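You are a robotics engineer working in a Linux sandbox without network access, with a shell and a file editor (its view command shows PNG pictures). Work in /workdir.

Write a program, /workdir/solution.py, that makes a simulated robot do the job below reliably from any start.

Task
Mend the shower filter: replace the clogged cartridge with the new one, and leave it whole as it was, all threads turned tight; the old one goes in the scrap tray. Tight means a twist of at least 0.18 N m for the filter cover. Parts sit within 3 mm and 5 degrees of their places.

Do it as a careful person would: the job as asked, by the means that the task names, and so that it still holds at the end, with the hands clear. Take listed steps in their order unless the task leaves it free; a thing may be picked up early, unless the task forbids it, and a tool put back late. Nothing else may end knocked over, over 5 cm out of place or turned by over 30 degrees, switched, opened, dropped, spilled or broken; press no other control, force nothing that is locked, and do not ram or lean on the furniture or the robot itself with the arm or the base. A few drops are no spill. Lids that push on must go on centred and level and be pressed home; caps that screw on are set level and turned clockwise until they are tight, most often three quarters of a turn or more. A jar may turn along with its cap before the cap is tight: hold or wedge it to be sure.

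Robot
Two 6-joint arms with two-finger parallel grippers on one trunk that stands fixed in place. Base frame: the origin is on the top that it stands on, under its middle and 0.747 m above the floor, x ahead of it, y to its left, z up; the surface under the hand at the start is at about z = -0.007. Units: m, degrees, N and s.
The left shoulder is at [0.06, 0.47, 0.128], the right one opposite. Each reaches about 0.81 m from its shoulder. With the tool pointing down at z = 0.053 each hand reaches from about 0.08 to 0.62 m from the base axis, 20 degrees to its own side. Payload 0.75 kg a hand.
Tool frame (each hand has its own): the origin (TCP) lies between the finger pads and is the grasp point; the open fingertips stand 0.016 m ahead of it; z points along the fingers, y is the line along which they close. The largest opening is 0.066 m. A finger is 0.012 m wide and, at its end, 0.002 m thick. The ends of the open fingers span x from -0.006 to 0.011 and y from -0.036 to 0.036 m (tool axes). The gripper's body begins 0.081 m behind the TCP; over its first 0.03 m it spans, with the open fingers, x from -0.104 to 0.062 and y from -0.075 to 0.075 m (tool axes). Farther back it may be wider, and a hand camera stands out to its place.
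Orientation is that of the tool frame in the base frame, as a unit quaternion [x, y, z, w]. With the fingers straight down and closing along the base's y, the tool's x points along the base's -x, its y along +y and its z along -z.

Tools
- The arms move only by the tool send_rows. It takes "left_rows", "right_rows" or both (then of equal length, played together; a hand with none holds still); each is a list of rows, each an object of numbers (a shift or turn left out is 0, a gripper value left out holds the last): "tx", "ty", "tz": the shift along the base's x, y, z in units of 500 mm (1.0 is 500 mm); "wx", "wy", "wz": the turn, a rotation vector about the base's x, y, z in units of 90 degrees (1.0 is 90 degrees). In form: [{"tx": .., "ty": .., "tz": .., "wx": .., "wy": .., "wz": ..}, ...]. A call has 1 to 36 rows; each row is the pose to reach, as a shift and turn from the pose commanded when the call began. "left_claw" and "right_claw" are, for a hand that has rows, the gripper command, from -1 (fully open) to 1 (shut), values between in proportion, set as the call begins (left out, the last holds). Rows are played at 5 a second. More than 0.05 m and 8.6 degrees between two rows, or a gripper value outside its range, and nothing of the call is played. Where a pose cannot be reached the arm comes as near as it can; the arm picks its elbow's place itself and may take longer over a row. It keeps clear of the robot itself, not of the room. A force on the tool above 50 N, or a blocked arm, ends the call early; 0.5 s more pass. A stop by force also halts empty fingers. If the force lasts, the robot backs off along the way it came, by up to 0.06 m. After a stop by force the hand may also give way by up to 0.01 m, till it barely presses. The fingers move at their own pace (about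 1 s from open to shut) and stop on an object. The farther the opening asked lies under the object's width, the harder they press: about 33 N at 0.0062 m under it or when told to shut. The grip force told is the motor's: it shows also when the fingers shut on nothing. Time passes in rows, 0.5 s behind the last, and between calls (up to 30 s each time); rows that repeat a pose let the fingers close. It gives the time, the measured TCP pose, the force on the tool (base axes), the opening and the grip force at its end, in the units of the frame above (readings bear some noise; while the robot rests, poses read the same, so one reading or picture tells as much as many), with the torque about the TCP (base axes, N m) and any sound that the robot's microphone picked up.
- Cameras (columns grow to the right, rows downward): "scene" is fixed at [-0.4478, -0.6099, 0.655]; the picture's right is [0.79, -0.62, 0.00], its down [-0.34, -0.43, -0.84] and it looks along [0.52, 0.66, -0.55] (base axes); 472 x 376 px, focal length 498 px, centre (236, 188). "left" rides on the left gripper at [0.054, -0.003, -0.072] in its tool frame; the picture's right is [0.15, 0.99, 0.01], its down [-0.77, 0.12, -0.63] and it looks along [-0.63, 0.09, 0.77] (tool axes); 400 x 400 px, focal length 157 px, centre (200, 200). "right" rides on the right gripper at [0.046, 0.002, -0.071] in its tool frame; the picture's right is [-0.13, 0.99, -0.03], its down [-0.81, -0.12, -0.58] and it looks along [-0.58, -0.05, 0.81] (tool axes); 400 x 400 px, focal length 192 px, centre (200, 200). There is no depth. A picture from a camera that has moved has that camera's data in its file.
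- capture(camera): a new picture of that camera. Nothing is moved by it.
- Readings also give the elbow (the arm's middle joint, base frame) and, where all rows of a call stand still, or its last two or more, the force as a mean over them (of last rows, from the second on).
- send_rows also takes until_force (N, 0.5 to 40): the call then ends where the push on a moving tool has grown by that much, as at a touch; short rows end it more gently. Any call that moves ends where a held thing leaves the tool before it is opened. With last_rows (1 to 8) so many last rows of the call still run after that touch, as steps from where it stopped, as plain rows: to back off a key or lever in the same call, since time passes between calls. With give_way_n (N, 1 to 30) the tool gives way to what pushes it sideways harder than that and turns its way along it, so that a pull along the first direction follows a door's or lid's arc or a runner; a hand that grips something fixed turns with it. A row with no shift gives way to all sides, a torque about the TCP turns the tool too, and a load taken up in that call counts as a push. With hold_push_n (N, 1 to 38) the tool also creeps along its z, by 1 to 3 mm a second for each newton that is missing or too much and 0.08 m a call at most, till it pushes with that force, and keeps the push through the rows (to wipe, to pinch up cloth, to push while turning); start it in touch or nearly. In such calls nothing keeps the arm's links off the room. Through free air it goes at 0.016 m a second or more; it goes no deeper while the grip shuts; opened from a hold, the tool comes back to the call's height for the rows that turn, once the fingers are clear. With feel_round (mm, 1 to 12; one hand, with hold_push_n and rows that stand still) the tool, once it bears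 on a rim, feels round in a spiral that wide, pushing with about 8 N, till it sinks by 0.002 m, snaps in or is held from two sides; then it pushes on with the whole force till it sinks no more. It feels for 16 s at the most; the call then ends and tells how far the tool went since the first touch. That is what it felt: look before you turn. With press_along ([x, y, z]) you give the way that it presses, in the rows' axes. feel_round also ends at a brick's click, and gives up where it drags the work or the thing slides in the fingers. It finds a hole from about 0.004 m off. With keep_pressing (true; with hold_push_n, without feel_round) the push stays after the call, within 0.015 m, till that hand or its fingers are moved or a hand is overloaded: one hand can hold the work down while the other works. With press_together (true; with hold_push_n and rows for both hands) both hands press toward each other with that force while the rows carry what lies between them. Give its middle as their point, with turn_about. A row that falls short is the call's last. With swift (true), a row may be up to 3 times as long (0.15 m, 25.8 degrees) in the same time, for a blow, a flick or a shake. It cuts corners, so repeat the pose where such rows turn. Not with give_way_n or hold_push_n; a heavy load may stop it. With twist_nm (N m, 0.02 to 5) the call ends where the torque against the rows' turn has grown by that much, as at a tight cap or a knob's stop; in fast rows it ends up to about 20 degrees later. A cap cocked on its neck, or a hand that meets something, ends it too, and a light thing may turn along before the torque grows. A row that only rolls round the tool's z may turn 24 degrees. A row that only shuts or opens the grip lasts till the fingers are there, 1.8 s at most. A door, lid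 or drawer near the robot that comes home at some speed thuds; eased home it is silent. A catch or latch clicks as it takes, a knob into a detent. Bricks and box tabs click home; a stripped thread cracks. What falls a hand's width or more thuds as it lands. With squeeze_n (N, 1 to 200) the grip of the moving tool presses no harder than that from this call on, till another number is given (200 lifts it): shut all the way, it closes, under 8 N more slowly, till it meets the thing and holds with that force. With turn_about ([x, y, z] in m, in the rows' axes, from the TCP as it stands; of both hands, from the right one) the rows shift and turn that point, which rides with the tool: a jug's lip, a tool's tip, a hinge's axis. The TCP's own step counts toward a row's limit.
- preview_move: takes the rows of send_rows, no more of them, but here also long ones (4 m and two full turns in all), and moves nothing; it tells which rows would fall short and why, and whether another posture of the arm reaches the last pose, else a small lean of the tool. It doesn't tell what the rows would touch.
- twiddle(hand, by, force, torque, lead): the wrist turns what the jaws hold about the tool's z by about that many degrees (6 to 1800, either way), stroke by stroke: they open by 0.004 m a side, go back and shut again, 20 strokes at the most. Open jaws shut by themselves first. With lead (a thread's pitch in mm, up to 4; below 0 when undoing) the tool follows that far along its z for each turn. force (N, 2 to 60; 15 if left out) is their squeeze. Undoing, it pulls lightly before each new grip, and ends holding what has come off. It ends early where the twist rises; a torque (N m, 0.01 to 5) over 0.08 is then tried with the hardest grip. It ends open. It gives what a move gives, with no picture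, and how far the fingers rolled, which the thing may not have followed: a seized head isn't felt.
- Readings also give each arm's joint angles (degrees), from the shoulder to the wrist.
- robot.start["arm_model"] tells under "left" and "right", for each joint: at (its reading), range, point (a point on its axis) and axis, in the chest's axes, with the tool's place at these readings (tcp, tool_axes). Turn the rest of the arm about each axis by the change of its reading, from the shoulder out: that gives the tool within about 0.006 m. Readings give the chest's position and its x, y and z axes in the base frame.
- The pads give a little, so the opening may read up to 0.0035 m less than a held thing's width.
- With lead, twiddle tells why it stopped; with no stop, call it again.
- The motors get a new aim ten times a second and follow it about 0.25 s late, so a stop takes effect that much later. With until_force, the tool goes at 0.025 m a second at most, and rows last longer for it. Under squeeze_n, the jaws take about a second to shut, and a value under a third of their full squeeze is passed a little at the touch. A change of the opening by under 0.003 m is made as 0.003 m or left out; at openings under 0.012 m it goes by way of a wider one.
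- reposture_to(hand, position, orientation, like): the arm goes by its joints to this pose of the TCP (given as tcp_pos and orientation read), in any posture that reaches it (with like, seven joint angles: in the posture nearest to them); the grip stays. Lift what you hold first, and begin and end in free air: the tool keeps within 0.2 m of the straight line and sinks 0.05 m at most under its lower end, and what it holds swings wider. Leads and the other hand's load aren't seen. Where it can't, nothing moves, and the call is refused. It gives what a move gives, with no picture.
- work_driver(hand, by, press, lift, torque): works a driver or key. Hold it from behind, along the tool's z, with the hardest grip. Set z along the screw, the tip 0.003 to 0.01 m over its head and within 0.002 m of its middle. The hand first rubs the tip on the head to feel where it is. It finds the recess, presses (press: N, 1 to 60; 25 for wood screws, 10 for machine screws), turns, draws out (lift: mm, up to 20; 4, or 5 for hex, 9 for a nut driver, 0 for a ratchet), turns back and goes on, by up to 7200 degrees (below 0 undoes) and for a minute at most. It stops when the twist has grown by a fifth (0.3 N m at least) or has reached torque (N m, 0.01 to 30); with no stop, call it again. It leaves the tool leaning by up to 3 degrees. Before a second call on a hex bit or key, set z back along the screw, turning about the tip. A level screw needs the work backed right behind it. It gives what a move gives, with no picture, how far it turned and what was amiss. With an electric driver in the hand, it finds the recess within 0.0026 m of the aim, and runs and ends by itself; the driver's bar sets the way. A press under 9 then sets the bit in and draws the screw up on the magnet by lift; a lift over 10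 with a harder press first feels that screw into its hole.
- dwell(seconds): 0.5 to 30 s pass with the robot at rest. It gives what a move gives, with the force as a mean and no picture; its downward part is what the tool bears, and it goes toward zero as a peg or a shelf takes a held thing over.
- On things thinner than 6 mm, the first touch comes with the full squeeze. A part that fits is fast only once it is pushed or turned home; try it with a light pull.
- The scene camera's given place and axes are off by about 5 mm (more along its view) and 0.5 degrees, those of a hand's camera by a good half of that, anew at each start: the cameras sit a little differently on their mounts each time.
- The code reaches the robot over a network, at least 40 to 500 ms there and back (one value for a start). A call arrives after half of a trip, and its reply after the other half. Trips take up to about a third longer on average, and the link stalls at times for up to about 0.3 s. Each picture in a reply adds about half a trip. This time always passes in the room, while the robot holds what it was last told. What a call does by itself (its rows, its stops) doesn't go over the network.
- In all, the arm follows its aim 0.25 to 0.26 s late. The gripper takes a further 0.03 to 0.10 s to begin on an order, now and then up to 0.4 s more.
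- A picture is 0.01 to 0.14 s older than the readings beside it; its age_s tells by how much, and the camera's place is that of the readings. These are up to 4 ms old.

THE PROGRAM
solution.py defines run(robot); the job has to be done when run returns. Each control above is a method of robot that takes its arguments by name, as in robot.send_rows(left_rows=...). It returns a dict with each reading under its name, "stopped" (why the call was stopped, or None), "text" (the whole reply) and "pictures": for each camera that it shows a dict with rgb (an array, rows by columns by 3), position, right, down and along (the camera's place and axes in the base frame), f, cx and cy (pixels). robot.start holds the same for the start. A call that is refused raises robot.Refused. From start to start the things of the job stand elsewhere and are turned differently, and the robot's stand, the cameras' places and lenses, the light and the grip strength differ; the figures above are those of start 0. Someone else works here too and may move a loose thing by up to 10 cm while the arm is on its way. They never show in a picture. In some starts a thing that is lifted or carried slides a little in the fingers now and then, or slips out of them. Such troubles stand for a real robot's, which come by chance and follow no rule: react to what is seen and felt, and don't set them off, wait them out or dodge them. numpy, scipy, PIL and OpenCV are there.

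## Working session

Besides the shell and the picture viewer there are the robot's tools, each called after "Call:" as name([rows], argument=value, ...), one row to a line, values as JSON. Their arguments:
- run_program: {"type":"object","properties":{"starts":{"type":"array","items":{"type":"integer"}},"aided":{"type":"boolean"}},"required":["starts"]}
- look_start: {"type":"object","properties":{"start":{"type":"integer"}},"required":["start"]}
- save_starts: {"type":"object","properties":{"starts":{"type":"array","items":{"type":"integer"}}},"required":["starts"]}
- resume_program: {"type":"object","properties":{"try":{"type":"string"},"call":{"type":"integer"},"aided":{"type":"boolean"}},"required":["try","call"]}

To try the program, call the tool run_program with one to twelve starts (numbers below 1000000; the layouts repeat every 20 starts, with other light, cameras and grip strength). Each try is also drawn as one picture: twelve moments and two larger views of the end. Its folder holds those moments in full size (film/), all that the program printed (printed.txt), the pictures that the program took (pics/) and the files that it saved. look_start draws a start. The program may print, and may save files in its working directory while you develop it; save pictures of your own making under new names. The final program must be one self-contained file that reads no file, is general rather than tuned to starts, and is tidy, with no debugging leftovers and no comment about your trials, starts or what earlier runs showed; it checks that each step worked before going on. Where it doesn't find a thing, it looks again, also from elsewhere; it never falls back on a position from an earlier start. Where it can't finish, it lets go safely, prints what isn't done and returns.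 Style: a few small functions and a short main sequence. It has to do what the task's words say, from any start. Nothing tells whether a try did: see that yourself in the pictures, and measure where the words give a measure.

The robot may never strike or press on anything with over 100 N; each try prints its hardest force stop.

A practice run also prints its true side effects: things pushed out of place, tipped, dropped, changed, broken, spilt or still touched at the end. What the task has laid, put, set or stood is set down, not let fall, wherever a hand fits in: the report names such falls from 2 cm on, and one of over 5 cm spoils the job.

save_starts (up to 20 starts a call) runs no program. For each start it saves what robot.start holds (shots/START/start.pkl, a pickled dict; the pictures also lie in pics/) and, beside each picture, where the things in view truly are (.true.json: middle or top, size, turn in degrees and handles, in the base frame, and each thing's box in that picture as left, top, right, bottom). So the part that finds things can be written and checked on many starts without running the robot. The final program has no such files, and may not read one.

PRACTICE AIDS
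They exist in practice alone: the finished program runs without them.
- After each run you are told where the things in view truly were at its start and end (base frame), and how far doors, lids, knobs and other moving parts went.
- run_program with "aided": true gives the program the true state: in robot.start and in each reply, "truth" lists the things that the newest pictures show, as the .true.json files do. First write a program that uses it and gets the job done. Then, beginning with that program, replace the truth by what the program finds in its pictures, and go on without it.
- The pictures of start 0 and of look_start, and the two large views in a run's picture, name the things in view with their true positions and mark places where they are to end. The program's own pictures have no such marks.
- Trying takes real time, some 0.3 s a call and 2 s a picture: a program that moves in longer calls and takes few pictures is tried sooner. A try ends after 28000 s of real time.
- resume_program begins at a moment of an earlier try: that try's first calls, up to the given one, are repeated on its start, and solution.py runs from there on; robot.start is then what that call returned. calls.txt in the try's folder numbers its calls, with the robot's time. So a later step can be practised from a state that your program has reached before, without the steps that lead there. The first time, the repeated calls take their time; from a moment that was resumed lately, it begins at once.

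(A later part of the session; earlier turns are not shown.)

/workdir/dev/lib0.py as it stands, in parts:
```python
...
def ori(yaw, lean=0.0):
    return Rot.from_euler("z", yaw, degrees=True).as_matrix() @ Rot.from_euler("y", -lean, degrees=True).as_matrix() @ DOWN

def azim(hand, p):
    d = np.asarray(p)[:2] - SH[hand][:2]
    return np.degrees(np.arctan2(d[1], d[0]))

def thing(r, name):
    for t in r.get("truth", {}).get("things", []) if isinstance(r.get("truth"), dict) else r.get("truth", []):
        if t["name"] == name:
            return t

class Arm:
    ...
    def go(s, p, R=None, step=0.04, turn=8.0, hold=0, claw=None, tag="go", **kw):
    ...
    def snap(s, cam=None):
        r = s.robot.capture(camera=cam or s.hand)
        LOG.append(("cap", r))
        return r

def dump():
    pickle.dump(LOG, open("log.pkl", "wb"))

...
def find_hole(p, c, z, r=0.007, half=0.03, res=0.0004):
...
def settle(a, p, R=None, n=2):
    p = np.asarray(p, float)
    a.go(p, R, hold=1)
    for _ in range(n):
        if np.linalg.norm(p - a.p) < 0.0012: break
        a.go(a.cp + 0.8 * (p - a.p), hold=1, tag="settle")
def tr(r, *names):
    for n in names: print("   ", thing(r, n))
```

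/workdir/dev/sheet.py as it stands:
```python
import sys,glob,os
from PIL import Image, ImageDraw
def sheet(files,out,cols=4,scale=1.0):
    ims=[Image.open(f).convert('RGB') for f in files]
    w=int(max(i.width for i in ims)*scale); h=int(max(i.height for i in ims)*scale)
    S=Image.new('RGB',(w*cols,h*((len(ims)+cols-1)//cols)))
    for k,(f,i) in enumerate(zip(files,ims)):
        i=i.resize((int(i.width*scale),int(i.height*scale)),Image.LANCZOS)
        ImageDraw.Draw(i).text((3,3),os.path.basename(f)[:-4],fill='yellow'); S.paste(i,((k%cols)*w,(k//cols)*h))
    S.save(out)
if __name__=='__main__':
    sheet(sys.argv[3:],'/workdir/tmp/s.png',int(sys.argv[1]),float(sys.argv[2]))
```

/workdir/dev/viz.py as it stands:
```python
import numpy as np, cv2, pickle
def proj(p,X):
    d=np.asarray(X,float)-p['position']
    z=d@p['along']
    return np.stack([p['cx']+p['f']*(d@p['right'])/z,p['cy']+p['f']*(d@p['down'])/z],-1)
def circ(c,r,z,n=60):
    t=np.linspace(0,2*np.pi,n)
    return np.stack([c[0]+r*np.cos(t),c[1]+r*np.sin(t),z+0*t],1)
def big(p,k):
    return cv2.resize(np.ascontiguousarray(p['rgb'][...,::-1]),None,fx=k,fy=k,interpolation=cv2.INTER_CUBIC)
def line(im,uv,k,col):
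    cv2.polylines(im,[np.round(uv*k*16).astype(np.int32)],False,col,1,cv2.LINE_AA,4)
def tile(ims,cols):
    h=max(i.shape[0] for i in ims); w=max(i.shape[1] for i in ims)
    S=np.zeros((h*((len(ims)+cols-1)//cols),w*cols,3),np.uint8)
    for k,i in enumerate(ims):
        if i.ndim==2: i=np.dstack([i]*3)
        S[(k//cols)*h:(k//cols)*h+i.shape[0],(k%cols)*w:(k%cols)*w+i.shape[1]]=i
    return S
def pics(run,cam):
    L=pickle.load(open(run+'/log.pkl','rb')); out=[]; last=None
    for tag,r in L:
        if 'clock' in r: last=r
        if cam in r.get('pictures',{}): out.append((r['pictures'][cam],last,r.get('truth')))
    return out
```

```bash
cd /workdir; head -c 2600 runs/004_start0/printed.txt; python3 dev/sheet.py 4 1 $(ls runs/004_start0/pics/*_right.png | tail -n +2)
```

```text
go t 2.9 p [ 0.0979 -0.0524  0.238 ] err [-2.1 -0.4 -2. ] rerr [-0.07  0.25 -0.37] F [-0.5, -10.7, -5.7] M [0.27, -0.08, -0.01] op 0.0661 0.0 q [84.7, 12.1, 0.0, 72.4, 0.3, 95.7, 0.5] stop None []
go t 4.6 p [ 0.0982 -0.0519  0.1788] err [-1.8  0.1 -0.2] rerr [-0.31  0.34 -0.37] F [0.6, 4.1, 3.6] M [-0.33, -0.04, -0.02] op 0.0661 0.0 q [84.7, 12.3, 0.0, 83.4, 0.3, 84.6, 0.4] stop None []
hole 0.09680000000000008 -0.046799999999999904 0.80793285
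go t 6.5 p [ 0.096  -0.0496  0.1736] err [-0.8 -2.8 -0.4] rerr [-0.63  0.35 -0.13] F [-0.9, -10.6, -1.7] M [-0.33, -0.04, 0.01] op 0.0661 0.0 q [85.0, 13.1, 0.0, 83.3, 0.3, 84.3, 0.5] stop None []
settle t 8.0 p [ 0.0965 -0.0472  0.174 ] err [-0.9 -2.6 -0.3] rerr [-0.31  0.34 -0.13] F [-0.8, -9.5, -2.7] M [-0.06, -0.07, 0.0] op 0.0661 0.1 q [85.0, 13.5, 0.0, 82.8, 0.3, 84.2, 0.5] stop None []
hole 0.09600000000000007 -0.0471999999999999 0.80702597
go t 10.1 p [ 0.0964 -0.0477  0.1314] err [ 0.4 -0.5  2.4] rerr [ 0.09  0.24 -0.21] F [0.3, 0.7, 4.9] M [-0.34, -0.03, 0.01] op 0.0661 0.0 q [84.9, 14.4, 0.0, 89.6, 0.3, 75.9, 0.5] stop None []
settle t 11.3 p [ 0.0964 -0.0477  0.1292] err [ 0.7 -0.9  2.1] rerr [ 0.09  0.24 -0.21] F [-0.7, 0.0, 3.9] M [-0.33, -0.05, 0.02] op 0.0661 0.1 q [84.9, 14.5, 0.0, 89.9, 0.3, 75.5, 0.5] stop None []
shut t 13.4 p [ 0.096  -0.0478  0.1292] err [ 0.3 -1.   2.1] rerr [ 0.18  0.32 -0.21] F [0.3, 2.6, 4.3] M [-0.33, -0.07, 0.03] op 0.0571 18.4 q [85.0, 14.5, 0.0, 89.9, 0.3, 75.5, 0.5] stop None []
    {'name': 'filter cover', 'centre': [0.1, -0.052, 0.1], 'size': [0.059, 0.059, 0.099], 'yaw': 127.0, 'tilt': 0, 'foot_top_z': [0.05, 0.149]}
twiddle t 83.8 p [ 0.0961 -0.0474  0.1227] err [ 0.4 -0.6 -4.4] rerr [ -0.33   0.62 170.35] F [-0.2, 0.5, -0.1] M [-0.08, 0.1, 0.01] op 0.0661 0.1 q [85.2, 15.2, 0.0, 90.1, -0.3, 75.1, -169.6] stop None []
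clock: 83.8
right_tcp_pos: [0.0961, -0.0474, 0.1227]
right_orientation: [0.794, 0.608, -0.001, 0.004]
right_force: [-0.2, 0.5, -0.1]
right_mean force: [-0.05, 0.75, 0.39]
right_moment: [-0.08, 0.1, 0.01]
right_opening: 0.0661
right_grasp_force: 0.1
right_joint angles: [85.2, 15.2, 0.0, 90.1, -0.3, 75.1, -169.6]
right_elbow: [0.071, -0.334, 0.402]
fingers rolled: -172.0
strokes: 5
    {'name': 'filter cover', 'centre': [0.1, -0.052, 0.101], 'size': [0.059, 0.059, 0.099], 'yaw': -62.0, 'tilt': 0, 'foot_top_z': [0.052, 0.151]}
twiddle t 149.0 p [ 0.0963 -0.0483  0.119 ] err [ 0.6 -1.5 -8.1] rerr [ -1.7    0.95 147.92] F [-0.5, 0.7, 1.3] M [-0.09, 0.13, -0.05] op 0.0661 0.1 q [85.6, 15.6, 0.0, 90.3, -1.1, 75.0, -146.7] stop None []
clock: 149.0
right_tc
```

View /workdir/tmp/s.png

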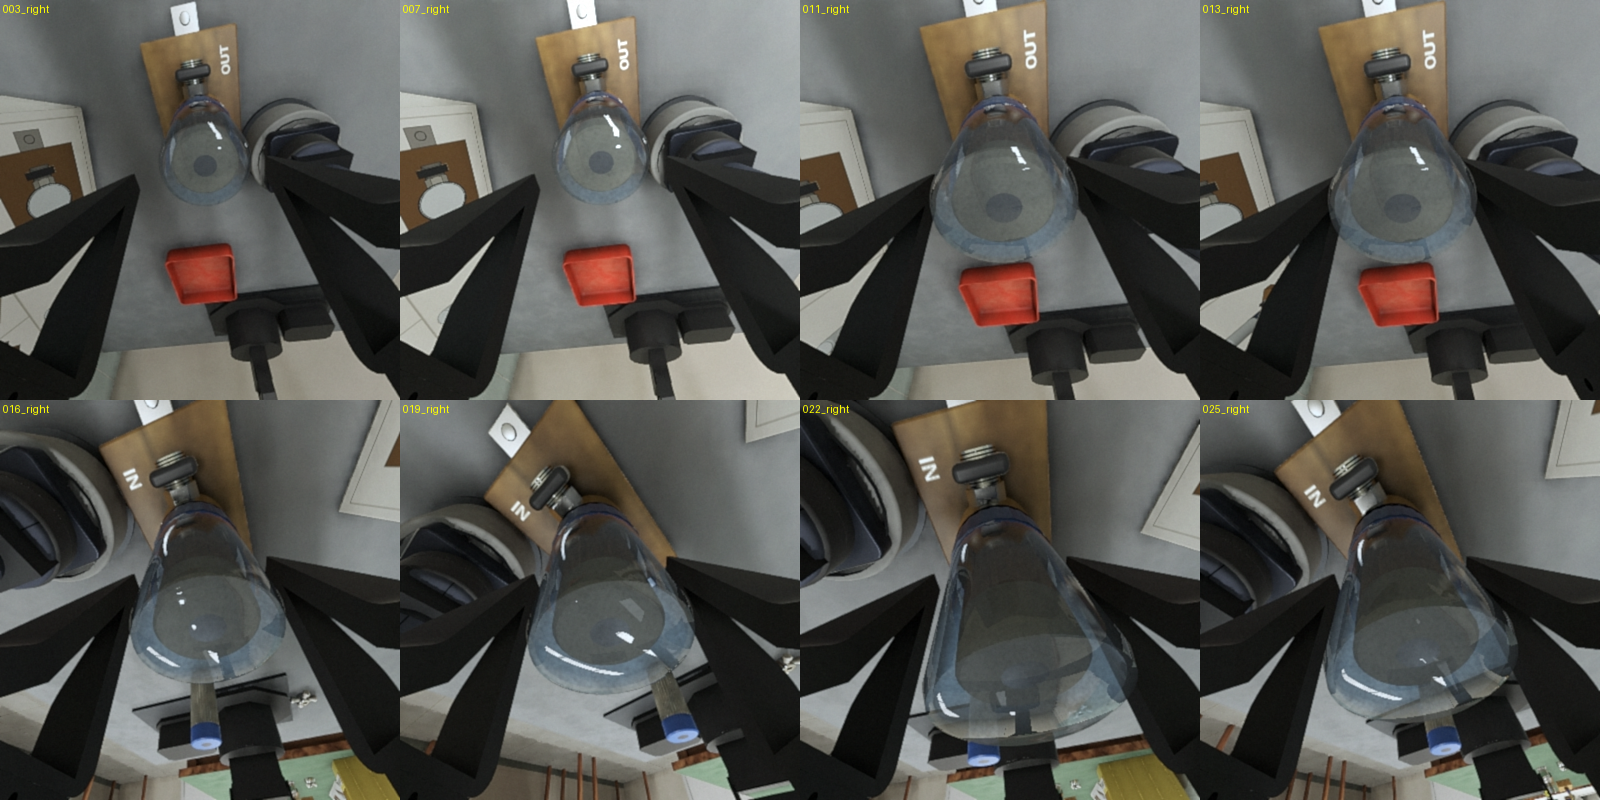

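```bash
cd /workdir && cat dev/lib0.py > solution.py; cat >> solution.py <<'EOF'

def run(robot):
    try:
        c = thing(robot.start, "filter cover"); o = thing(robot.start, "clogged cartridge")
        P = np.array(c["centre"]); top = c["foot_top_z"][1]; zc = o["foot_top_z"][1]
        a = Arm(robot, "right")
        az = azim("right", P)
        a.go([P[0], P[1], 0.24], ori(az), hold=0)
        h = P[:2]
        for k in range(6):
            a.go([*h, top + 0.035], ori(az), hold=0) if k == 0 else None
            a.go(a.cp, ori(az - 120), hold=1) if k == 0 else (a.go(a.cp, ori(az), turn=20), a.go(a.cp, ori(az - 120), turn=20, hold=1))
            h = find_hole(a.snap()["pictures"]["right"], P, zc)
            settle(a, [*h, top + 0.028])
            h = find_hole(a.snap()["pictures"]["right"], P, zc)
            settle(a, [*h, top - 0.02])
            r = a.go(a.cp, claw=1, squeeze_n=30, tag="shut"); tr(r, "filter cover")
            for y in (0, 120):
                r = a.go(a.cp + [0, 0, 0.001], ori(az + y), turn=12, tag="turn"); tr(r, "filter cover")
            p0 = a.cp.copy()
            r = a.go(a.cp + [0, 0, 0.02], step=0.004, hold=2, tag="pull"); tr(r, "filter cover")
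            if a.p[2] > p0[2] + 0.013: break
            a.go(p0, step=0.01)
            a.go(a.cp, claw=-1, tag="open")
            r = a.go([*h, top + 0.035], step=0.02); tr(r, "filter cover")
        r = a.go(a.cp, ori(az), turn=12, tag="turn"); tr(r, "filter cover")
        for k in range(4):
            r = a.go(a.cp + [0, 0, 0.025], step=0.01, tag="lift"); tr(r, "filter cover", "clogged cartridge")
            a.snap()
        a.snap("scene")
        Q = np.array([0.25, -0.25]); azq = azim("right", Q)
        r = a.go([*Q, a.cp[2]], ori(azq)); tr(r, "filter cover")
        r = a.go([*Q, 0.09]); tr(r, "filter cover")
        for k in range(8):
            r = a.go(a.cp - [0, 0, 0.004], hold=2, tag="down"); tr(r, "filter cover")
        a.go(a.cp, claw=-1, tag="open")
        r = a.go([*Q, 0.2]); tr(r, "filter cover")
        settle(a, [*h, zc + 0.035], ori(az))
        h = find_hole(a.snap()["pictures"]["right"], P, zc)
        settle(a, [*h, zc - 0.015])
        r = a.go(a.cp, claw=1, squeeze_n=25, tag="shut"); tr(r, "clogged cartridge")
        a.snap()
        for k in range(6):
            r = a.go(a.cp + [0, 0, 0.008], step=0.01, tag="lift"); tr(r, "clogged cartridge")
            if k % 2: a.snap()
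        u = np.array([np.cos(np.radians(az)), np.sin(np.radians(az)), 0])
        a.go(a.cp + 0.04 * u); a.snap()
        a.snap("scene")
        Q = np.array([0.33, -0.33]); azq = azim("right", Q)
        a.go(a.cp + [0, 0, 0.05])
        a.go([*Q, a.cp[2]], ori(azq))
        r = a.go([*Q, 0.08]); tr(r, "clogged cartridge")
        a.go(a.cp, claw=-1, tag="open")
        r = a.go([*Q, 0.2]); tr(r, "clogged cartridge")
        a.go([*h, 0.15], ori(az)); a.snap()
        a.go([*h, 0.09], ori(az)); a.snap()
        a.go([*h, 0.09] - 0.03 * u, ori(az, 20)); a.snap()
        a.snap("scene")
    finally:
        dump()
EOF
```

```text
(no output)
```

Call:
run_program(starts=[0], aided=true)

```text
start 0: the program ran to its end; ended at 147 s after 98 calls; force stops 0; side effects: none; picture: runs/005_start0/film.png
truly, at the start (base frame, m): new cartridge middle [0.019, -0.307, 0.046], turned 38.0 degrees; filter cover middle [0.1, -0.052, 0.1], turned 127.0 degrees; clogged cartridge middle [0.1, -0.052, 0.089], turned -91.0 degrees; tape measure middle [0.489, -0.614, 0.029], turned -130.0 degrees; scrap tray middle [0.148, 0.252, 0.01], turned -92.0 degrees; leaflet middle [0.391, 0.072, 0.121], turned -109.0 degrees
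truly, at the end (base frame, m): new cartridge middle [0.019, -0.307, 0.046], turned 38.0 degrees; filter cover middle [0.255, -0.25, 0.043], turned -163.0 degrees; clogged cartridge middle [0.332, -0.33, 0.046], turned -145.0 degrees; leaflet middle [0.391, 0.072, 0.121], turned -109.0 degrees; scrap tray middle [0.148, 0.252, 0.01], turned -92.0 degrees
126.9 p [ 0.0974 -0.0539  0.1583] err [  4.3  -1.  -11.3] rerr [ -1.25  -1.66 -91.41] F [0.2, 3.8, -7.8] M [0.34, 0.05, 0.01] op 0.0419 22.5 q [85.0, 13.5, 0.0, 85.6, -0.3, 82.6, 91.9] stop None []
    {'name': 'clogged cartridge', 'centre': [0.1, -0.056, 0.122], 'size': [0.042, 0.042, 0.106], 'yaw': -92.0, 'tilt': 1, 'foot_top_z': [0.068, 0.175]}
go t 128.6 p [ 0.1007 -0.0162  0.1683] err [ 3.8 -3.1 -1.3] rerr [-3.000e-02 -5.400e-01 -9.141e+01] F [-0.7, -11.2, -6.6] M [0.28, 0.02, -0.01] op 0.0419 23.3 q [85.0, 19.8, 0.0, 74.4, -0.3, 86.1, 91.9] stop None []
go t 130.9 p [ 0.1008 -0.0136  0.2191] err [ 3.9 -0.5 -0.5] rerr [ 7.000e-02 -4.600e-01 -9.141e+01] F [-0.2, -13.1, -7.2] M [0.26, 0.03, -0.02] op 0.0419 22.6 q [85.0, 20.4, 0.0, 63.8, -0.3, 96.0, 91.8] stop None []
go t 133.9 p [ 0.3331 -0.3296  0.2201] err [3.1 0.4 0.5] rerr [ -1.02  -0.12 -91.42] F [-3.0, -1.4, -7.7] M [0.13, -0.28, 0.0] op 0.0414 21.2 q [27.4, -9.4, 0.0, 102.0, -0.4, 88.1, 91.4] stop None []
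go t 135.6 p [ 0.3329 -0.3301  0.0884] err [ 2.9 -0.1  8.4] rerr [  0.12  -0.5  -91.16] F [0.3, 0.1, 1.8] M [-0.1, 0.23, -0.02] op 0.0414 21.0 q [27.4, -3.3, 0.0, 121.7, -0.4, 61.4, 91.3] stop None []
    {'name': 'clogged cartridge', 'centre': [0.333, -0.33, 0.048], 'size': [0.042, 0.042, 0.106], 'yaw': -145.0, 'tilt': 0, 'foot_top_z': [-0.005, 0.101]}
open t 137.0 p [ 0.3333 -0.3304  0.088 ] err [ 3.3 -0.4  8. ] rerr [  0.15  -0.62 -91.32] F [-0.8, 0.4, 2.2] M [-0.05, 0.33, -0.05] op 0.0661 0.2 q [27.4, -3.3, 0.0, 121.8, -0.5, 61.2, 91.4] stop None []
go t 138.6 p [ 0.3327 -0.3293  0.1983] err [ 2.7  0.7 -1.7] rerr [ -1.09  -0.4  -91.16] F [1.2, 0.4, -4.7] M [0.18, -0.17, -0.05] op 0.0661 0.0 q [27.7, -9.1, 0.0, 105.9, -0.5, 84.0, 91.5] stop None []
    {'name': 'clogged cartridge', 'centre': [0.332, -0.33, 0.046], 'size': [0.042, 0.042, 0.106], 'yaw': -145.0, 'tilt': 0, 'foot_top_z': [-0.007, 0.099]}
go t 141.5 p [ 0.1012 -0.0564  0.1522] err [ 2.8 -3.2  2.2] rerr [  0.52  -0.39 -91.41] F [-0.6, -9.3, -3.2] M [0.3, -0.03, -0.01] op 0.0661 0.2 q [84.6, 12.0, 0.0, 89.0, -0.6, 78.8, 91.6] stop None []
go t 143.3 p [ 0.1017 -0.053   0.0973] err [3.3 0.2 7.3] rerr [  0.81  -0.13 -91.41] F [-0.1, -0.6, 3.3] M [-0.3, 0.1, -0.01] op 0.0661 0.1 q [84.6, 15.2, 0.0, 95.2, -0.6, 69.1, 91.6] stop None []
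go t 145.4 p [ 0.0988 -0.0839  0.0889] err [ 3.3 -0.8 -1.1] rerr [  2.68  30.22 -86.13] F [1.6, 10.3, -1.9] M [-0.26, 0.07, -0.02] op 0.0661 0.0 q [84.5, 0.6, 0.0, 119.4, -0.6, 40.9, 91.7] stop None []
```

```bash
cd /workdir && sed -e "s/'name': //; s/'size': [^]]*\], //; s/ stop None \[\]//; s/'foot_top_z'.*//; s/ q \[.*, \([-0-9.]*\)\]/ q7 \1/; s/  */ /g" runs/005_start0/printed.txt | grep -v settle | tr -d "'{" | awk '/^ ?(filter|clogged)/{printf "%s", $0; next}{printf "\n%s",$0}' | cut -c1-210 | head -64; python3 dev/sheet.py 4 1 $(ls runs/005_start0/pics/*_right.png | tail -n 12)
```

```text
go t 2.9 p [ 0.0979 -0.0526 0.2381] err [-2.1 -0.6 -1.9] rerr [ 0.02 0.32 -0.45] F [-0.4, -10.6, -5.7] M [0.26, -0.09, -0.01] op 0.0661 0.0 q7 0.6
go t 4.2 p [ 0.0983 -0.0515 0.1847] err [-1.7 0.5 0.7] rerr [-0.15 0.33 -0.29] F [0.4, 3.2, 4.1] M [-0.28, -0.09, -0.01] op 0.0661 0.1 q7 0.4
go t 8.4 p [ 0.1004 -0.054 0.1827] err [ 0.4 -2. -1.3] rerr [-1.15 -0.96 0.08] F [-0.4, -7.5, -3.3] M [0.3, -0.09, 0.02] op 0.0661 0.1 q7 120.4
hole 0.09680000000000008 -0.05039999999999991 0.7662282
go t 10.4 p [ 0.0975 -0.0515 0.1795] err [ 0.7 -1.1 2.5] rerr [-1. -0.88 -0.06] F [0.5, -2.2, 4.4] M [-0.35, -0.08, 0.0] op 0.0661 0.0 q7 120.8
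hole 0.09640000000000007 -0.050799999999999915 0.7592947
go t 15.1 p [ 0.0971 -0.0527 0.1314] err [ 0.7 -1.9 2.4] rerr [-0.86 -0.81 -0.06] F [-0.2, 0.3, 3.7] M [-0.36, -0.07, 0.03] op 0.0661 0.0 q7 121.0
shut t 19.6 p [ 0.0973 -0.0507 0.1272] err [ 2. -2.2 -0.8] rerr [-0.9 -0.92 -0.06] F [0.9, -2.2, 1.6] M [-0.02, 0.05, 0.05] op 0.0571 33.2 q7 121.1 filter cover, centre: [0.1, -0.052, 0.1], yaw: 127.0, tilt: 0,
turn t 22.6 p [ 0.096 -0.0479 0.1278] err [ 0.7 0.6 -1.2] rerr [ 0.22 -0.58 -0.45] F [-0.9, 13.1, 6.4] M [-0.46, -1.1, -0.06] op 0.0571 33.0 q7 1.4 filter cover, centre: [0.1, -0.052, 0.101], yaw: -113.0, tilt:
turn t 25.7 p [ 0.0943 -0.0502 0.1289] err [-1. -1.7 -1.1] rerr [-1.16 1.04 -0.99] F [-0.1, -9.4, -4.9] M [1.1, 0.31, -0.12] op 0.0571 33.6 q7 -118.9 filter cover, centre: [0.1, -0.052, 0.102], yaw: 7.0, tilt: 
pull t 27.9 p [ 0.094 -0.0498 0.1294] err [ -1.3 -1.3 -20.6] rerr [-2.83 1.14 -0.63] F [-0.9, -5.0, -31.7] M [1.16, 0.42, -0.1] op 0.0572 32.7 q7 -119.1 filter cover, centre: [0.1, -0.052, 0.102], yaw: 8.0, til
go t 29.2 p [ 0.094 -0.05 0.1292] err [-1.3 -1.5 -0.8] rerr [-2.15 0.71 -0.3 ] F [-0.3, 10.5, 8.3] M [-1.26, -0.38, -0.05] op 0.0572 33.3 q7 -119.2
open t 30.4 p [ 0.0948 -0.0498 0.128 ] err [-0.5 -1.3 -2. ] rerr [-1.9 0.64 0.18] F [-0.4, 6.8, 3.0] M [-0.36, -0.06, 0.02] op 0.0661 0.1 q7 -119.8
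go t 32.0 p [ 0.0962 -0.051 0.172 ] err [ -0.2 -0.2 -12. ] rerr [-3. 0.87 0.06] F [-0.3, 2.4, -5.7] M [0.27, -0.12, -0.03] op 0.0661 0.1 q7 -119.9 filter cover, centre: [0.1, -0.052, 0.102], yaw: 8.0, tilt: 0, 
go t 34.3 p [ 0.0975 -0.0503 0.1759] err [ 1.1 0.5 -8.1] rerr [-0.87 0.45 0.28] F [1.6, 13.1, 3.1] M [-0.34, 0.06, 0.01] op 0.0661 0.1 q7 -0.1
go t 36.8 p [ 0.0965 -0.0522 0.179 ] err [ 0.1 -1.4 -5. ] rerr [-1.55 -0.71 0.3 ] F [-0.2, -5.8, -5.2] M [0.34, 0.07, 0.0] op 0.0661 0.0 q7 120.7
hole 0.09640000000000007 -0.050799999999999915 0.7616011
go t 38.7 p [ 0.0963 -0.0508 0.1763] err [-0.1 -0. -0.7] rerr [-1.11 -0.85 0.19] F [0.8, 3.2, 3.7] M [-0.32, 0.15, 0.02] op 0.0661 0.1 q7 120.7
hole 0.09680000000000008 -0.050799999999999915 0.74762475
go t 40.8 p [ 0.0965 -0.0511 0.1307] err [-0.3 -0.3 1.7] rerr [-0.86 -0.81 0.3 ] F [0.2, 0.6, 4.8] M [-0.34, 0.15, -0.02] op 0.0661 0.1 q7 120.8
shut t 44.3 p [ 0.0977 -0.0506 0.1286] err [ 0.7 -0. 1. ] rerr [-0.79 -0.95 -0.17] F [0.3, 6.0, 8.0] M [-0.61, 0.11, 0.01] op 0.0569 32.8 q7 121.2 filter cover, centre: [0.1, -0.052, 0.102], yaw: 7.0, tilt: 0, 
turn t 47.4 p [ 0.0959 -0.0476 0.1294] err [-1.1 3. 0.8] rerr [ 0.8 -0.2 -0.53] F [0.4, 14.1, 7.9] M [-0.32, -0.92, -0.04] op 0.0569 33.3 q7 1.2 filter cover, centre: [0.1, -0.052, 0.103], yaw: 127.0, tilt: 0, 
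turn t 50.4 p [ 0.0944 -0.0508 0.1304] err [-2.6 -0.2 0.8] rerr [-0.67 0.91 -0.05] F [-1.4, -7.3, -1.9] M [0.6, -0.06, -0.02] op 0.0569 33.2 q7 -119.7 filter cover, centre: [0.1, -0.053, 0.104], yaw: -113.0, ti
pull t 52.7 p [ 0.0947 -0.0532 0.1417] err [-2.3 -2.6 -7.9] rerr [-2.22 1.04 -0.05] F [-0.8, -3.4, -4.7] M [0.34, 0.09, -0.02] op 0.0565 31.8 q7 -119.9 filter cover, centre: [0.101, -0.056, 0.115], yaw: -117.0,
go t 53.9 p [ 0.0947 -0.0503 0.1327] err [-2.3 0.3 3.1] rerr [-1.03 0.95 0.06] F [0.0, -0.2, 4.0] M [-0.46, -0.07, 0.02] op 0.0565 31.3 q7 -120.0
open t 55.2 p [ 0.0952 -0.0504 0.1318] err [-1.8 0.2 2.2] rerr [-1.11 0.81 0.18] F [-0.9, -1.5, 3.6] M [-0.16, 0.11, -0.05] op 0.0661 0.1 q7 -120.0
go t 56.7 p [ 0.0969 -0.0496 0.1708] err [ 0.1 1.2 -13.2] rerr [-2.92 1.01 0.06] F [0.0, 2.7, -5.2] M [0.3, 0.09, 0.0] op 0.0661 0.0 q7 -120.0 filter cover, centre: [0.1, -0.052, 0.104], yaw: -117.0, tilt: 0, 
go t 59.1 p [ 0.0968 -0.0501 0.177 ] err [-0. 0.7 -7. ] rerr [-1.04 0.29 0.2 ] F [1.6, 13.3, 1.2] M [-0.24, 0.1, 0.0] op 0.0661 0.0 q7 0.1
go t 61.6 p [ 0.0973 -0.0527 0.1786] err [ 0.5 -1.9 -5.4] rerr [-1.66 -0.67 0.08] F [0.2, -4.5, -4.7] M [0.32, 0.13, -0.01] op 0.0661 0.0 q7 120.7
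hole 0.09640000000000007 -0.05039999999999991 0.782772
go t 63.4 p [ 0.097 -0.0507 0.1772] err [ 0.6 -0.3 0.2] rerr [-1.08 -0.74 0.08] F [0.9, 3.6, 5.1] M [-0.33, 0.16, 0.0] op 0.0661 0.1 q7 120.8
hole 0.09640000000000007 -0.050799999999999915 0.7682564
go t 65.5 p [ 0.0973 -0.0527 0.1327] err [ 0.9 -1.9 3.7] rerr [-0.75 -0.84 0.08] F [0.1, 0.3, 3.5] M [-0.32, 0.12, 0.01] op 0.0661 0.0 q7 120.8
shut t 68.7 p [ 0.0974 -0.0508 0.1284] err [ 1.7 -1.5 2.4] rerr [-0.68 -0.99 -0.06] F [0.2, 2.8, 6.1] M [-0.61, 0.01, 0.04] op 0.0569 33.1 q7 121.1 filter cover, centre: [0.1, -0.052, 0.104], yaw: -117.0, tilt:
turn t 70.7 p [ 0.1013 -0.0498 0.128 ] err [ 5.6 -0.5 1. ] rerr [ 0.25 -0.46 -90.72] F [1.5, 0.8, 1.7] M [0.55, 0.33, 0.05] op 0.0563 30.4 q7 90.9 stop stopped in row 6 (right hand): the arm was blocked; the co
turn t 73.8 p [ 0.0971 -0.0465 0.1322] err [1.4 2.8 4.2] rerr [ -0.9 1.11 -91.85] F [-1.7, -3.7, -3.1] M [0.53, -0.09, -0.09] op 0.0563 30.1 q7 -28.7 filter cover, centre: [0.103, -0.054, 0.108], yaw: -9.0, til
pull t 76.1 p [ 0.098 -0.0501 0.143 ] err [ 2.3 -0.8 -5. ] rerr [ -2.33 -0.11 -91.11] F [-0.2, -0.1, -5.1] M [0.44, 0.0, -0.03] op 0.0563 30.2 q7 -29.4 filter cover, centre: [0.104, -0.058, 0.119], yaw: -8.0, t
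turn t 79.2 p [ 0.1005 -0.0488 0.1423] err [ 4.8 0.5 -5.7] rerr [ -0.5 -0.97 -91.07] F [0.8, 5.8, -1.9] M [0.15, -0.07, 0.03] op 0.0563 29.5 q7 91.2 filter cover, centre: [0.1, -0.052, 0.118], yaw: -128.0, tilt
lift t 80.7 p [ 0.1002 -0.0487 0.1636] err [ 4.5 0.6 -9.4] rerr [ -0.97 -1.4 -91.18] F [0.0, 2.9, -6.2] M [0.3, -0.13, -0.01] op 0.0563 30.1 q7 91.3 filter cover, centre: [0.1, -0.052, 0.139], yaw: -128.0, tilt
lift t 82.7 p [ 0.1001 -0.0478 0.1889] err [ 4.4 1.5 -9.1] rerr [ -0.97 -1.4 -91.18] F [0.2, 3.3, -6.6] M [0.33, -0.08, -0.01] op 0.0563 29.6 q7 91.3 filter cover, centre: [0.1, -0.051, 0.165], yaw: -128.0, til
lift t 84.7 p [ 0.1002 -0.0473 0.2142] err [ 4.5 2. -8.8] rerr [ -0.97 -1.4 -91.18] F [0.2, 2.0, -5.9] M [0.3, -0.13, -0.01] op 0.0563 30.3 q7 91.3 filter cover, centre: [0.1, -0.051, 0.19], yaw: -128.0, tilt: 
lift t 86.9 p [ 0.0999 -0.0476 0.2433] err [ 4.2 1.7 -4.7] rerr [ -0.5 -0.97 -91.18] F [-1.2, -3.7, -5.1] M [0.3, -0.08, 0.03] op 0.0563 30.1 q7 91.3 filter cover, centre: [0.1, -0.051, 0.219], yaw: -128.0, til
go t 90.2 p [ 0.2541 -0.2464 0.2482] err [4.1 3.6 0.2] rerr [ -0.64 -0.44 -91.28] F [5.9, 7.2, 3.6] M [-0.19, 0.23, -0.03] op 0.0563 29.8 q7 91.3 filter cover, centre: [0.253, -0.248, 0.223], yaw: -164.0, tilt:
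go t 91.9 p [ 0.2531 -0.2485 0.0976] err [3.1 1.5 7.6] rerr [ 0.56 -0.3 -91.13] F [0.7, 0.2, 3.3] M [-0.17, 0.19, -0.02] op 0.0563 30.1 q7 91.2 filter cover, centre: [0.252, -0.248, 0.072], yaw: -163.0, tilt: 5
down t 93.4 p [ 0.2528 -0.2489 0.0931] err [2.8 1.1 7.1] rerr [ 0.56 -0.3 -91.13] F [-0.8, 0.9, 4.2] M [-0.24, 0.24, -0.01] op 0.0563 29.6 q7 91.2 filter cover, centre: [0.252, -0.249, 0.067], yaw: -163.0, tilt
down t 94.9 p [ 0.2525 -0.2494 0.0885] err [2.5 0.6 6.5] rerr [ 0.44 -0.36 -91.13] F [-0.6, -0.7, 2.6] M [-0.21, 0.23, 0.0] op 0.0563 30.0 q7 91.2 filter cover, centre: [0.251, -0.249, 0.063], yaw: -163.0, tilt
down t 96.3 p [ 0.2532 -0.2487 0.0853] err [3.2 1.3 7.3] rerr [ 0.68 -0.25 -91.13] F [0.6, 0.8, 4.7] M [-0.25, 0.2, -0.02] op 0.0563 30.3 q7 91.2 filter cover, centre: [0.252, -0.248, 0.06], yaw: -163.0, tilt: 
down t 97.8 p [ 0.2531 -0.2486 0.0811] err [3.1 1.4 7.1] rerr [ 0.56 -0.3 -91.13] F [1.2, 0.3, 4.1] M [-0.25, 0.24, 0.0] op 0.0563 29.8 q7 91.2 filter cover, centre: [0.252, -0.248, 0.056], yaw: -163.0, tilt: 5
down t 99.3 p [ 0.2533 -0.2486 0.0767] err [3.3 1.4 6.7] rerr [ 0.56 -0.3 -91.13] F [1.3, 1.4, 3.2] M [-0.19, 0.21, 0.01] op 0.0563 30.0 q7 91.2 filter cover, centre: [0.252, -0.248, 0.051], yaw: -163.0, tilt: 
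down t 100.7 p [ 0.2528 -0.2491 0.0734] err [2.8 0.9 7.4] rerr [ 0.56 -0.3 -91.13] F [-0.3, 0.1, 4.8] M [-0.23, 0.24, -0.03] op 0.0563 30.2 q7 91.2 filter cover, centre: [0.252, -0.249, 0.048], yaw: -163.0, til
down t 102.2 p [ 0.2525 -0.2495 0.0702] err [2.5 0.5 8.2] rerr [ 0.56 -0.3 -91.02] F [-0.1, 1.5, 9.3] M [-0.3, 0.4, 0.04] op 0.0563 29.6 q7 91.1 filter cover, centre: [0.251, -0.249, 0.045], yaw: -163.0, tilt: 
down t 103.7 p [ 0.254 -0.2503 0.0693] err [ 4. -0.3 11.3] rerr [ 0.9 -0.43 -90.55] F [0.2, -3.0, 16.7] M [-0.33, 0.86, 0.15] op 0.0563 29.9 q7 90.4 filter cover, centre: [0.253, -0.25, 0.044], yaw: -162.0, til
open t 105.0 p [ 0.2536 -0.2501 0.0656] err [ 3.6 -0.1 7.6] rerr [ 0.5 -0.47 -91.02] F [0.8, -0.5, 4.1] M [-0.27, 0.24, -0.01] op 0.0661 0.1 q7 90.9
go t 106.8 p [ 0.2539 -0.2487 0.1976] err [ 3.9 1.3 -2.4] rerr [ -1.04 -0.48 -91.13] F [1.3, 1.3, -4.6] M [0.16, -0.17, 0.01] op 0.0661 0.1 q7 90.9 filter cover, centre: [0.255, -0.25, 0.043], yaw: -163.0, tilt
go t 109.4 p [ 0.0996 -0.0516 0.1784] err [ 3.2 -0.8 1.4] rerr [ 0.34 -0.38 -91.3 ] F [-1.1, -10.4, -2.6] M [0.3, -0.12, -0.01] op 0.0661 0.0 q7 91.7
hole 0.09840000000000008 -0.05319999999999992 0.9206339
go t 114.0 p [ 0.1017 -0.0526 0.1335] err [3.3 0.6 6.5] rerr [ 0.62 -0.3 -91.3 ] F [0.4, 0.3, 3.6] M [-0.34, -0.06, -0.03] op 0.0661 0.0 q7 91.3
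shut t 118.6 p [ 0.0985 -0.0532 0.1258] err [ 5.4 -0.3 4.2] rerr [ 0.53 -0.21 -91.19] F [-0.7, -1.7, 6.2] M [-0.2, -0.1, 0.06] op 0.0419 22.3 q7 91.6 clogged cartridge, centre: [0.1, -0.054, 0.089], yaw: -92.0,
lift t 120.3 p [ 0.0979 -0.0531 0.1264] err [ 4.8 -0.2 -3.2] rerr [ 0.53 -0.21 -91.19] F [1.2, -4.5, -10.2] M [0.69, -0.17, 0.03] op 0.0419 22.0 q7 91.6 clogged cartridge, centre: [0.1, -0.054, 0.09], yaw: -92.
lift t 121.4 p [ 0.0979 -0.0527 0.1322] err [ 4.8 0.2 -5.4] rerr [-3.00e-02 -5.40e-01 -9.13e+01] F [0.4, -5.2, -10.3] M [0.65, -0.09, 0.0] op 0.0419 22.5 q7 91.8 clogged cartridge, centre: [0.1, -0.054, 0.096],
lift t 123.0 p [ 0.0979 -0.0528 0.1382] err [ 4.8 0.1 -7.4] rerr [ -0.21 -0.71 -91.41] F [0.4, -0.8, -12.5] M [0.69, -0.01, -0.02] op 0.0419 22.7 q7 92.0 clogged cartridge, centre: [0.1, -0.055, 0.102], yaw: -9
lift t 124.0 p [ 0.0976 -0.0525 0.1433] err [ 4.5 0.4 -10.3] rerr [ -0.5 -0.97 -91.41] F [0.2, 2.7, -13.7] M [0.8, -0.01, -0.07] op 0.0419 23.0 q7 92.0 clogged cartridge, centre: [0.1, -0.055, 0.107], yaw: -92.
lift t 125.8 p [ 0.0974 -0.054 0.1507] err [ 4.3 -1.1 -10.9] rerr [ -1.16 -1.57 -91.41] F [0.8, 3.0, -8.1] M [0.31, 0.04, -0.03] op 0.0419 22.9 q7 91.9 clogged cartridge, centre: [0.1, -0.056, 0.114], yaw: -92.
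```

View /workdir/tmp/s.png

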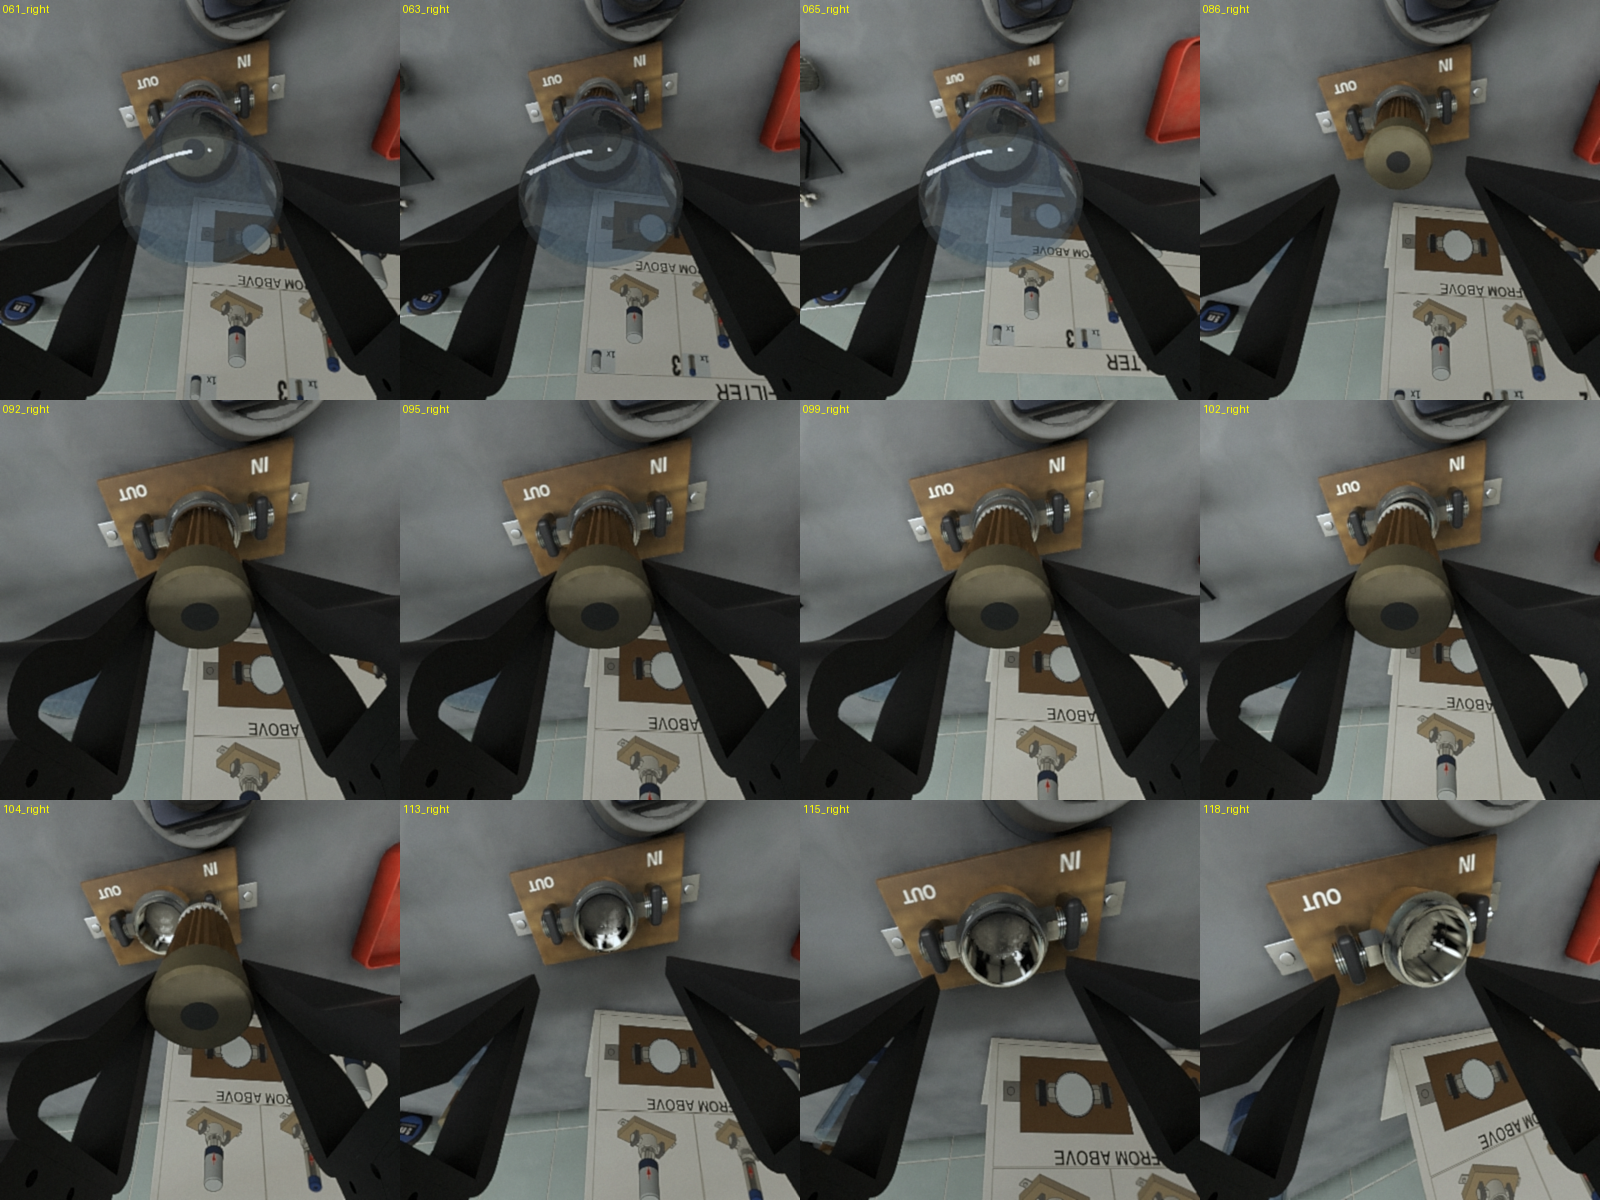

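```bash
cd /workdir && grep -o "stop stopped.*" runs/005_start0/printed.txt; grep -o "'centre.*" runs/005_start0/printed.txt | sed "s/'size[^]]*\],//; s/'//g" | sed -n '11,22p;28,45p'; cd dev; python3 -c "
from viz import *
P=pics('../runs/005_start0','right')
ims=[big(P[i][0],4)[100:900,400:1300] for i in (-2,-5)]
S=pics('../runs/005_start0','scene')
ims+=[big(S[i][0],6)[900:1700,1300:2200] for i in (-1,-3)]
cv2.imwrite('../tmp/a.png',cv2.resize(tile(ims,2),None,fx=.75,fy=.75,interpolation=cv2.INTER_AREA))
"
```

```text
stop stopped in row 6 (right hand): the arm was blocked; the commanded pose is now the measured one []
centre: [0.1, -0.052, 0.104],  yaw: -117.0, tilt: 0, foot_top_z: [0.055, 0.153]}
centre: [0.1, -0.052, 0.104],  yaw: -128.0, tilt: 0, foot_top_z: [0.055, 0.153]}
centre: [0.103, -0.054, 0.108],  yaw: -9.0, tilt: 3, foot_top_z: [0.057, 0.159]}
centre: [0.104, -0.058, 0.119],  yaw: -8.0, tilt: 3, foot_top_z: [0.068, 0.17]}
centre: [0.1, -0.052, 0.118],  yaw: -128.0, tilt: 5, foot_top_z: [0.066, 0.171]}
centre: [0.1, -0.052, 0.139],  yaw: -128.0, tilt: 5, foot_top_z: [0.087, 0.192]}
centre: [0.1, -0.054, 0.089],  yaw: -92.0, tilt: 2, foot_top_z: [0.035, 0.143]}
centre: [0.1, -0.051, 0.165],  yaw: -128.0, tilt: 5, foot_top_z: [0.113, 0.217]}
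centre: [0.1, -0.054, 0.089],  yaw: -92.0, tilt: 2, foot_top_z: [0.035, 0.143]}
centre: [0.1, -0.051, 0.19],  yaw: -128.0, tilt: 5, foot_top_z: [0.138, 0.242]}
centre: [0.1, -0.054, 0.089],  yaw: -92.0, tilt: 2, foot_top_z: [0.035, 0.143]}
centre: [0.1, -0.051, 0.219],  yaw: -128.0, tilt: 5, foot_top_z: [0.167, 0.271]}
centre: [0.252, -0.248, 0.06],  yaw: -163.0, tilt: 5, foot_top_z: [0.007, 0.112]}
centre: [0.252, -0.248, 0.056],  yaw: -163.0, tilt: 5, foot_top_z: [0.003, 0.108]}
centre: [0.252, -0.248, 0.051],  yaw: -163.0, tilt: 4, foot_top_z: [-0.001, 0.103]}
centre: [0.252, -0.249, 0.048],  yaw: -163.0, tilt: 4, foot_top_z: [-0.005, 0.1]}
centre: [0.251, -0.249, 0.045],  yaw: -163.0, tilt: 4, foot_top_z: [-0.008, 0.097]}
centre: [0.253, -0.25, 0.044],  yaw: -162.0, tilt: 3, foot_top_z: [-0.007, 0.095]}
centre: [0.255, -0.25, 0.043],  yaw: -163.0, tilt: 0, foot_top_z: [-0.007, 0.092]}
centre: [0.1, -0.054, 0.089],  yaw: -92.0, tilt: 3, foot_top_z: [0.035, 0.143]}
centre: [0.1, -0.054, 0.09],  yaw: -92.0, tilt: 3, foot_top_z: [0.036, 0.144]}
centre: [0.1, -0.054, 0.096],  yaw: -92.0, tilt: 2, foot_top_z: [0.042, 0.15]}
centre: [0.1, -0.055, 0.102],  yaw: -92.0, tilt: 2, foot_top_z: [0.048, 0.155]}
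centre: [0.1, -0.055, 0.107],  yaw: -92.0, tilt: 2, foot_top_z: [0.053, 0.16]}
centre: [0.1, -0.056, 0.114],  yaw: -92.0, tilt: 1, foot_top_z: [0.061, 0.168]}
centre: [0.1, -0.056, 0.122],  yaw: -92.0, tilt: 1, foot_top_z: [0.068, 0.175]}
centre: [0.333, -0.33, 0.048],  yaw: -145.0, tilt: 0, foot_top_z: [-0.005, 0.101]}
centre: [0.332, -0.33, 0.046],  yaw: -145.0, tilt: 0, foot_top_z: [-0.007, 0.099]}
```

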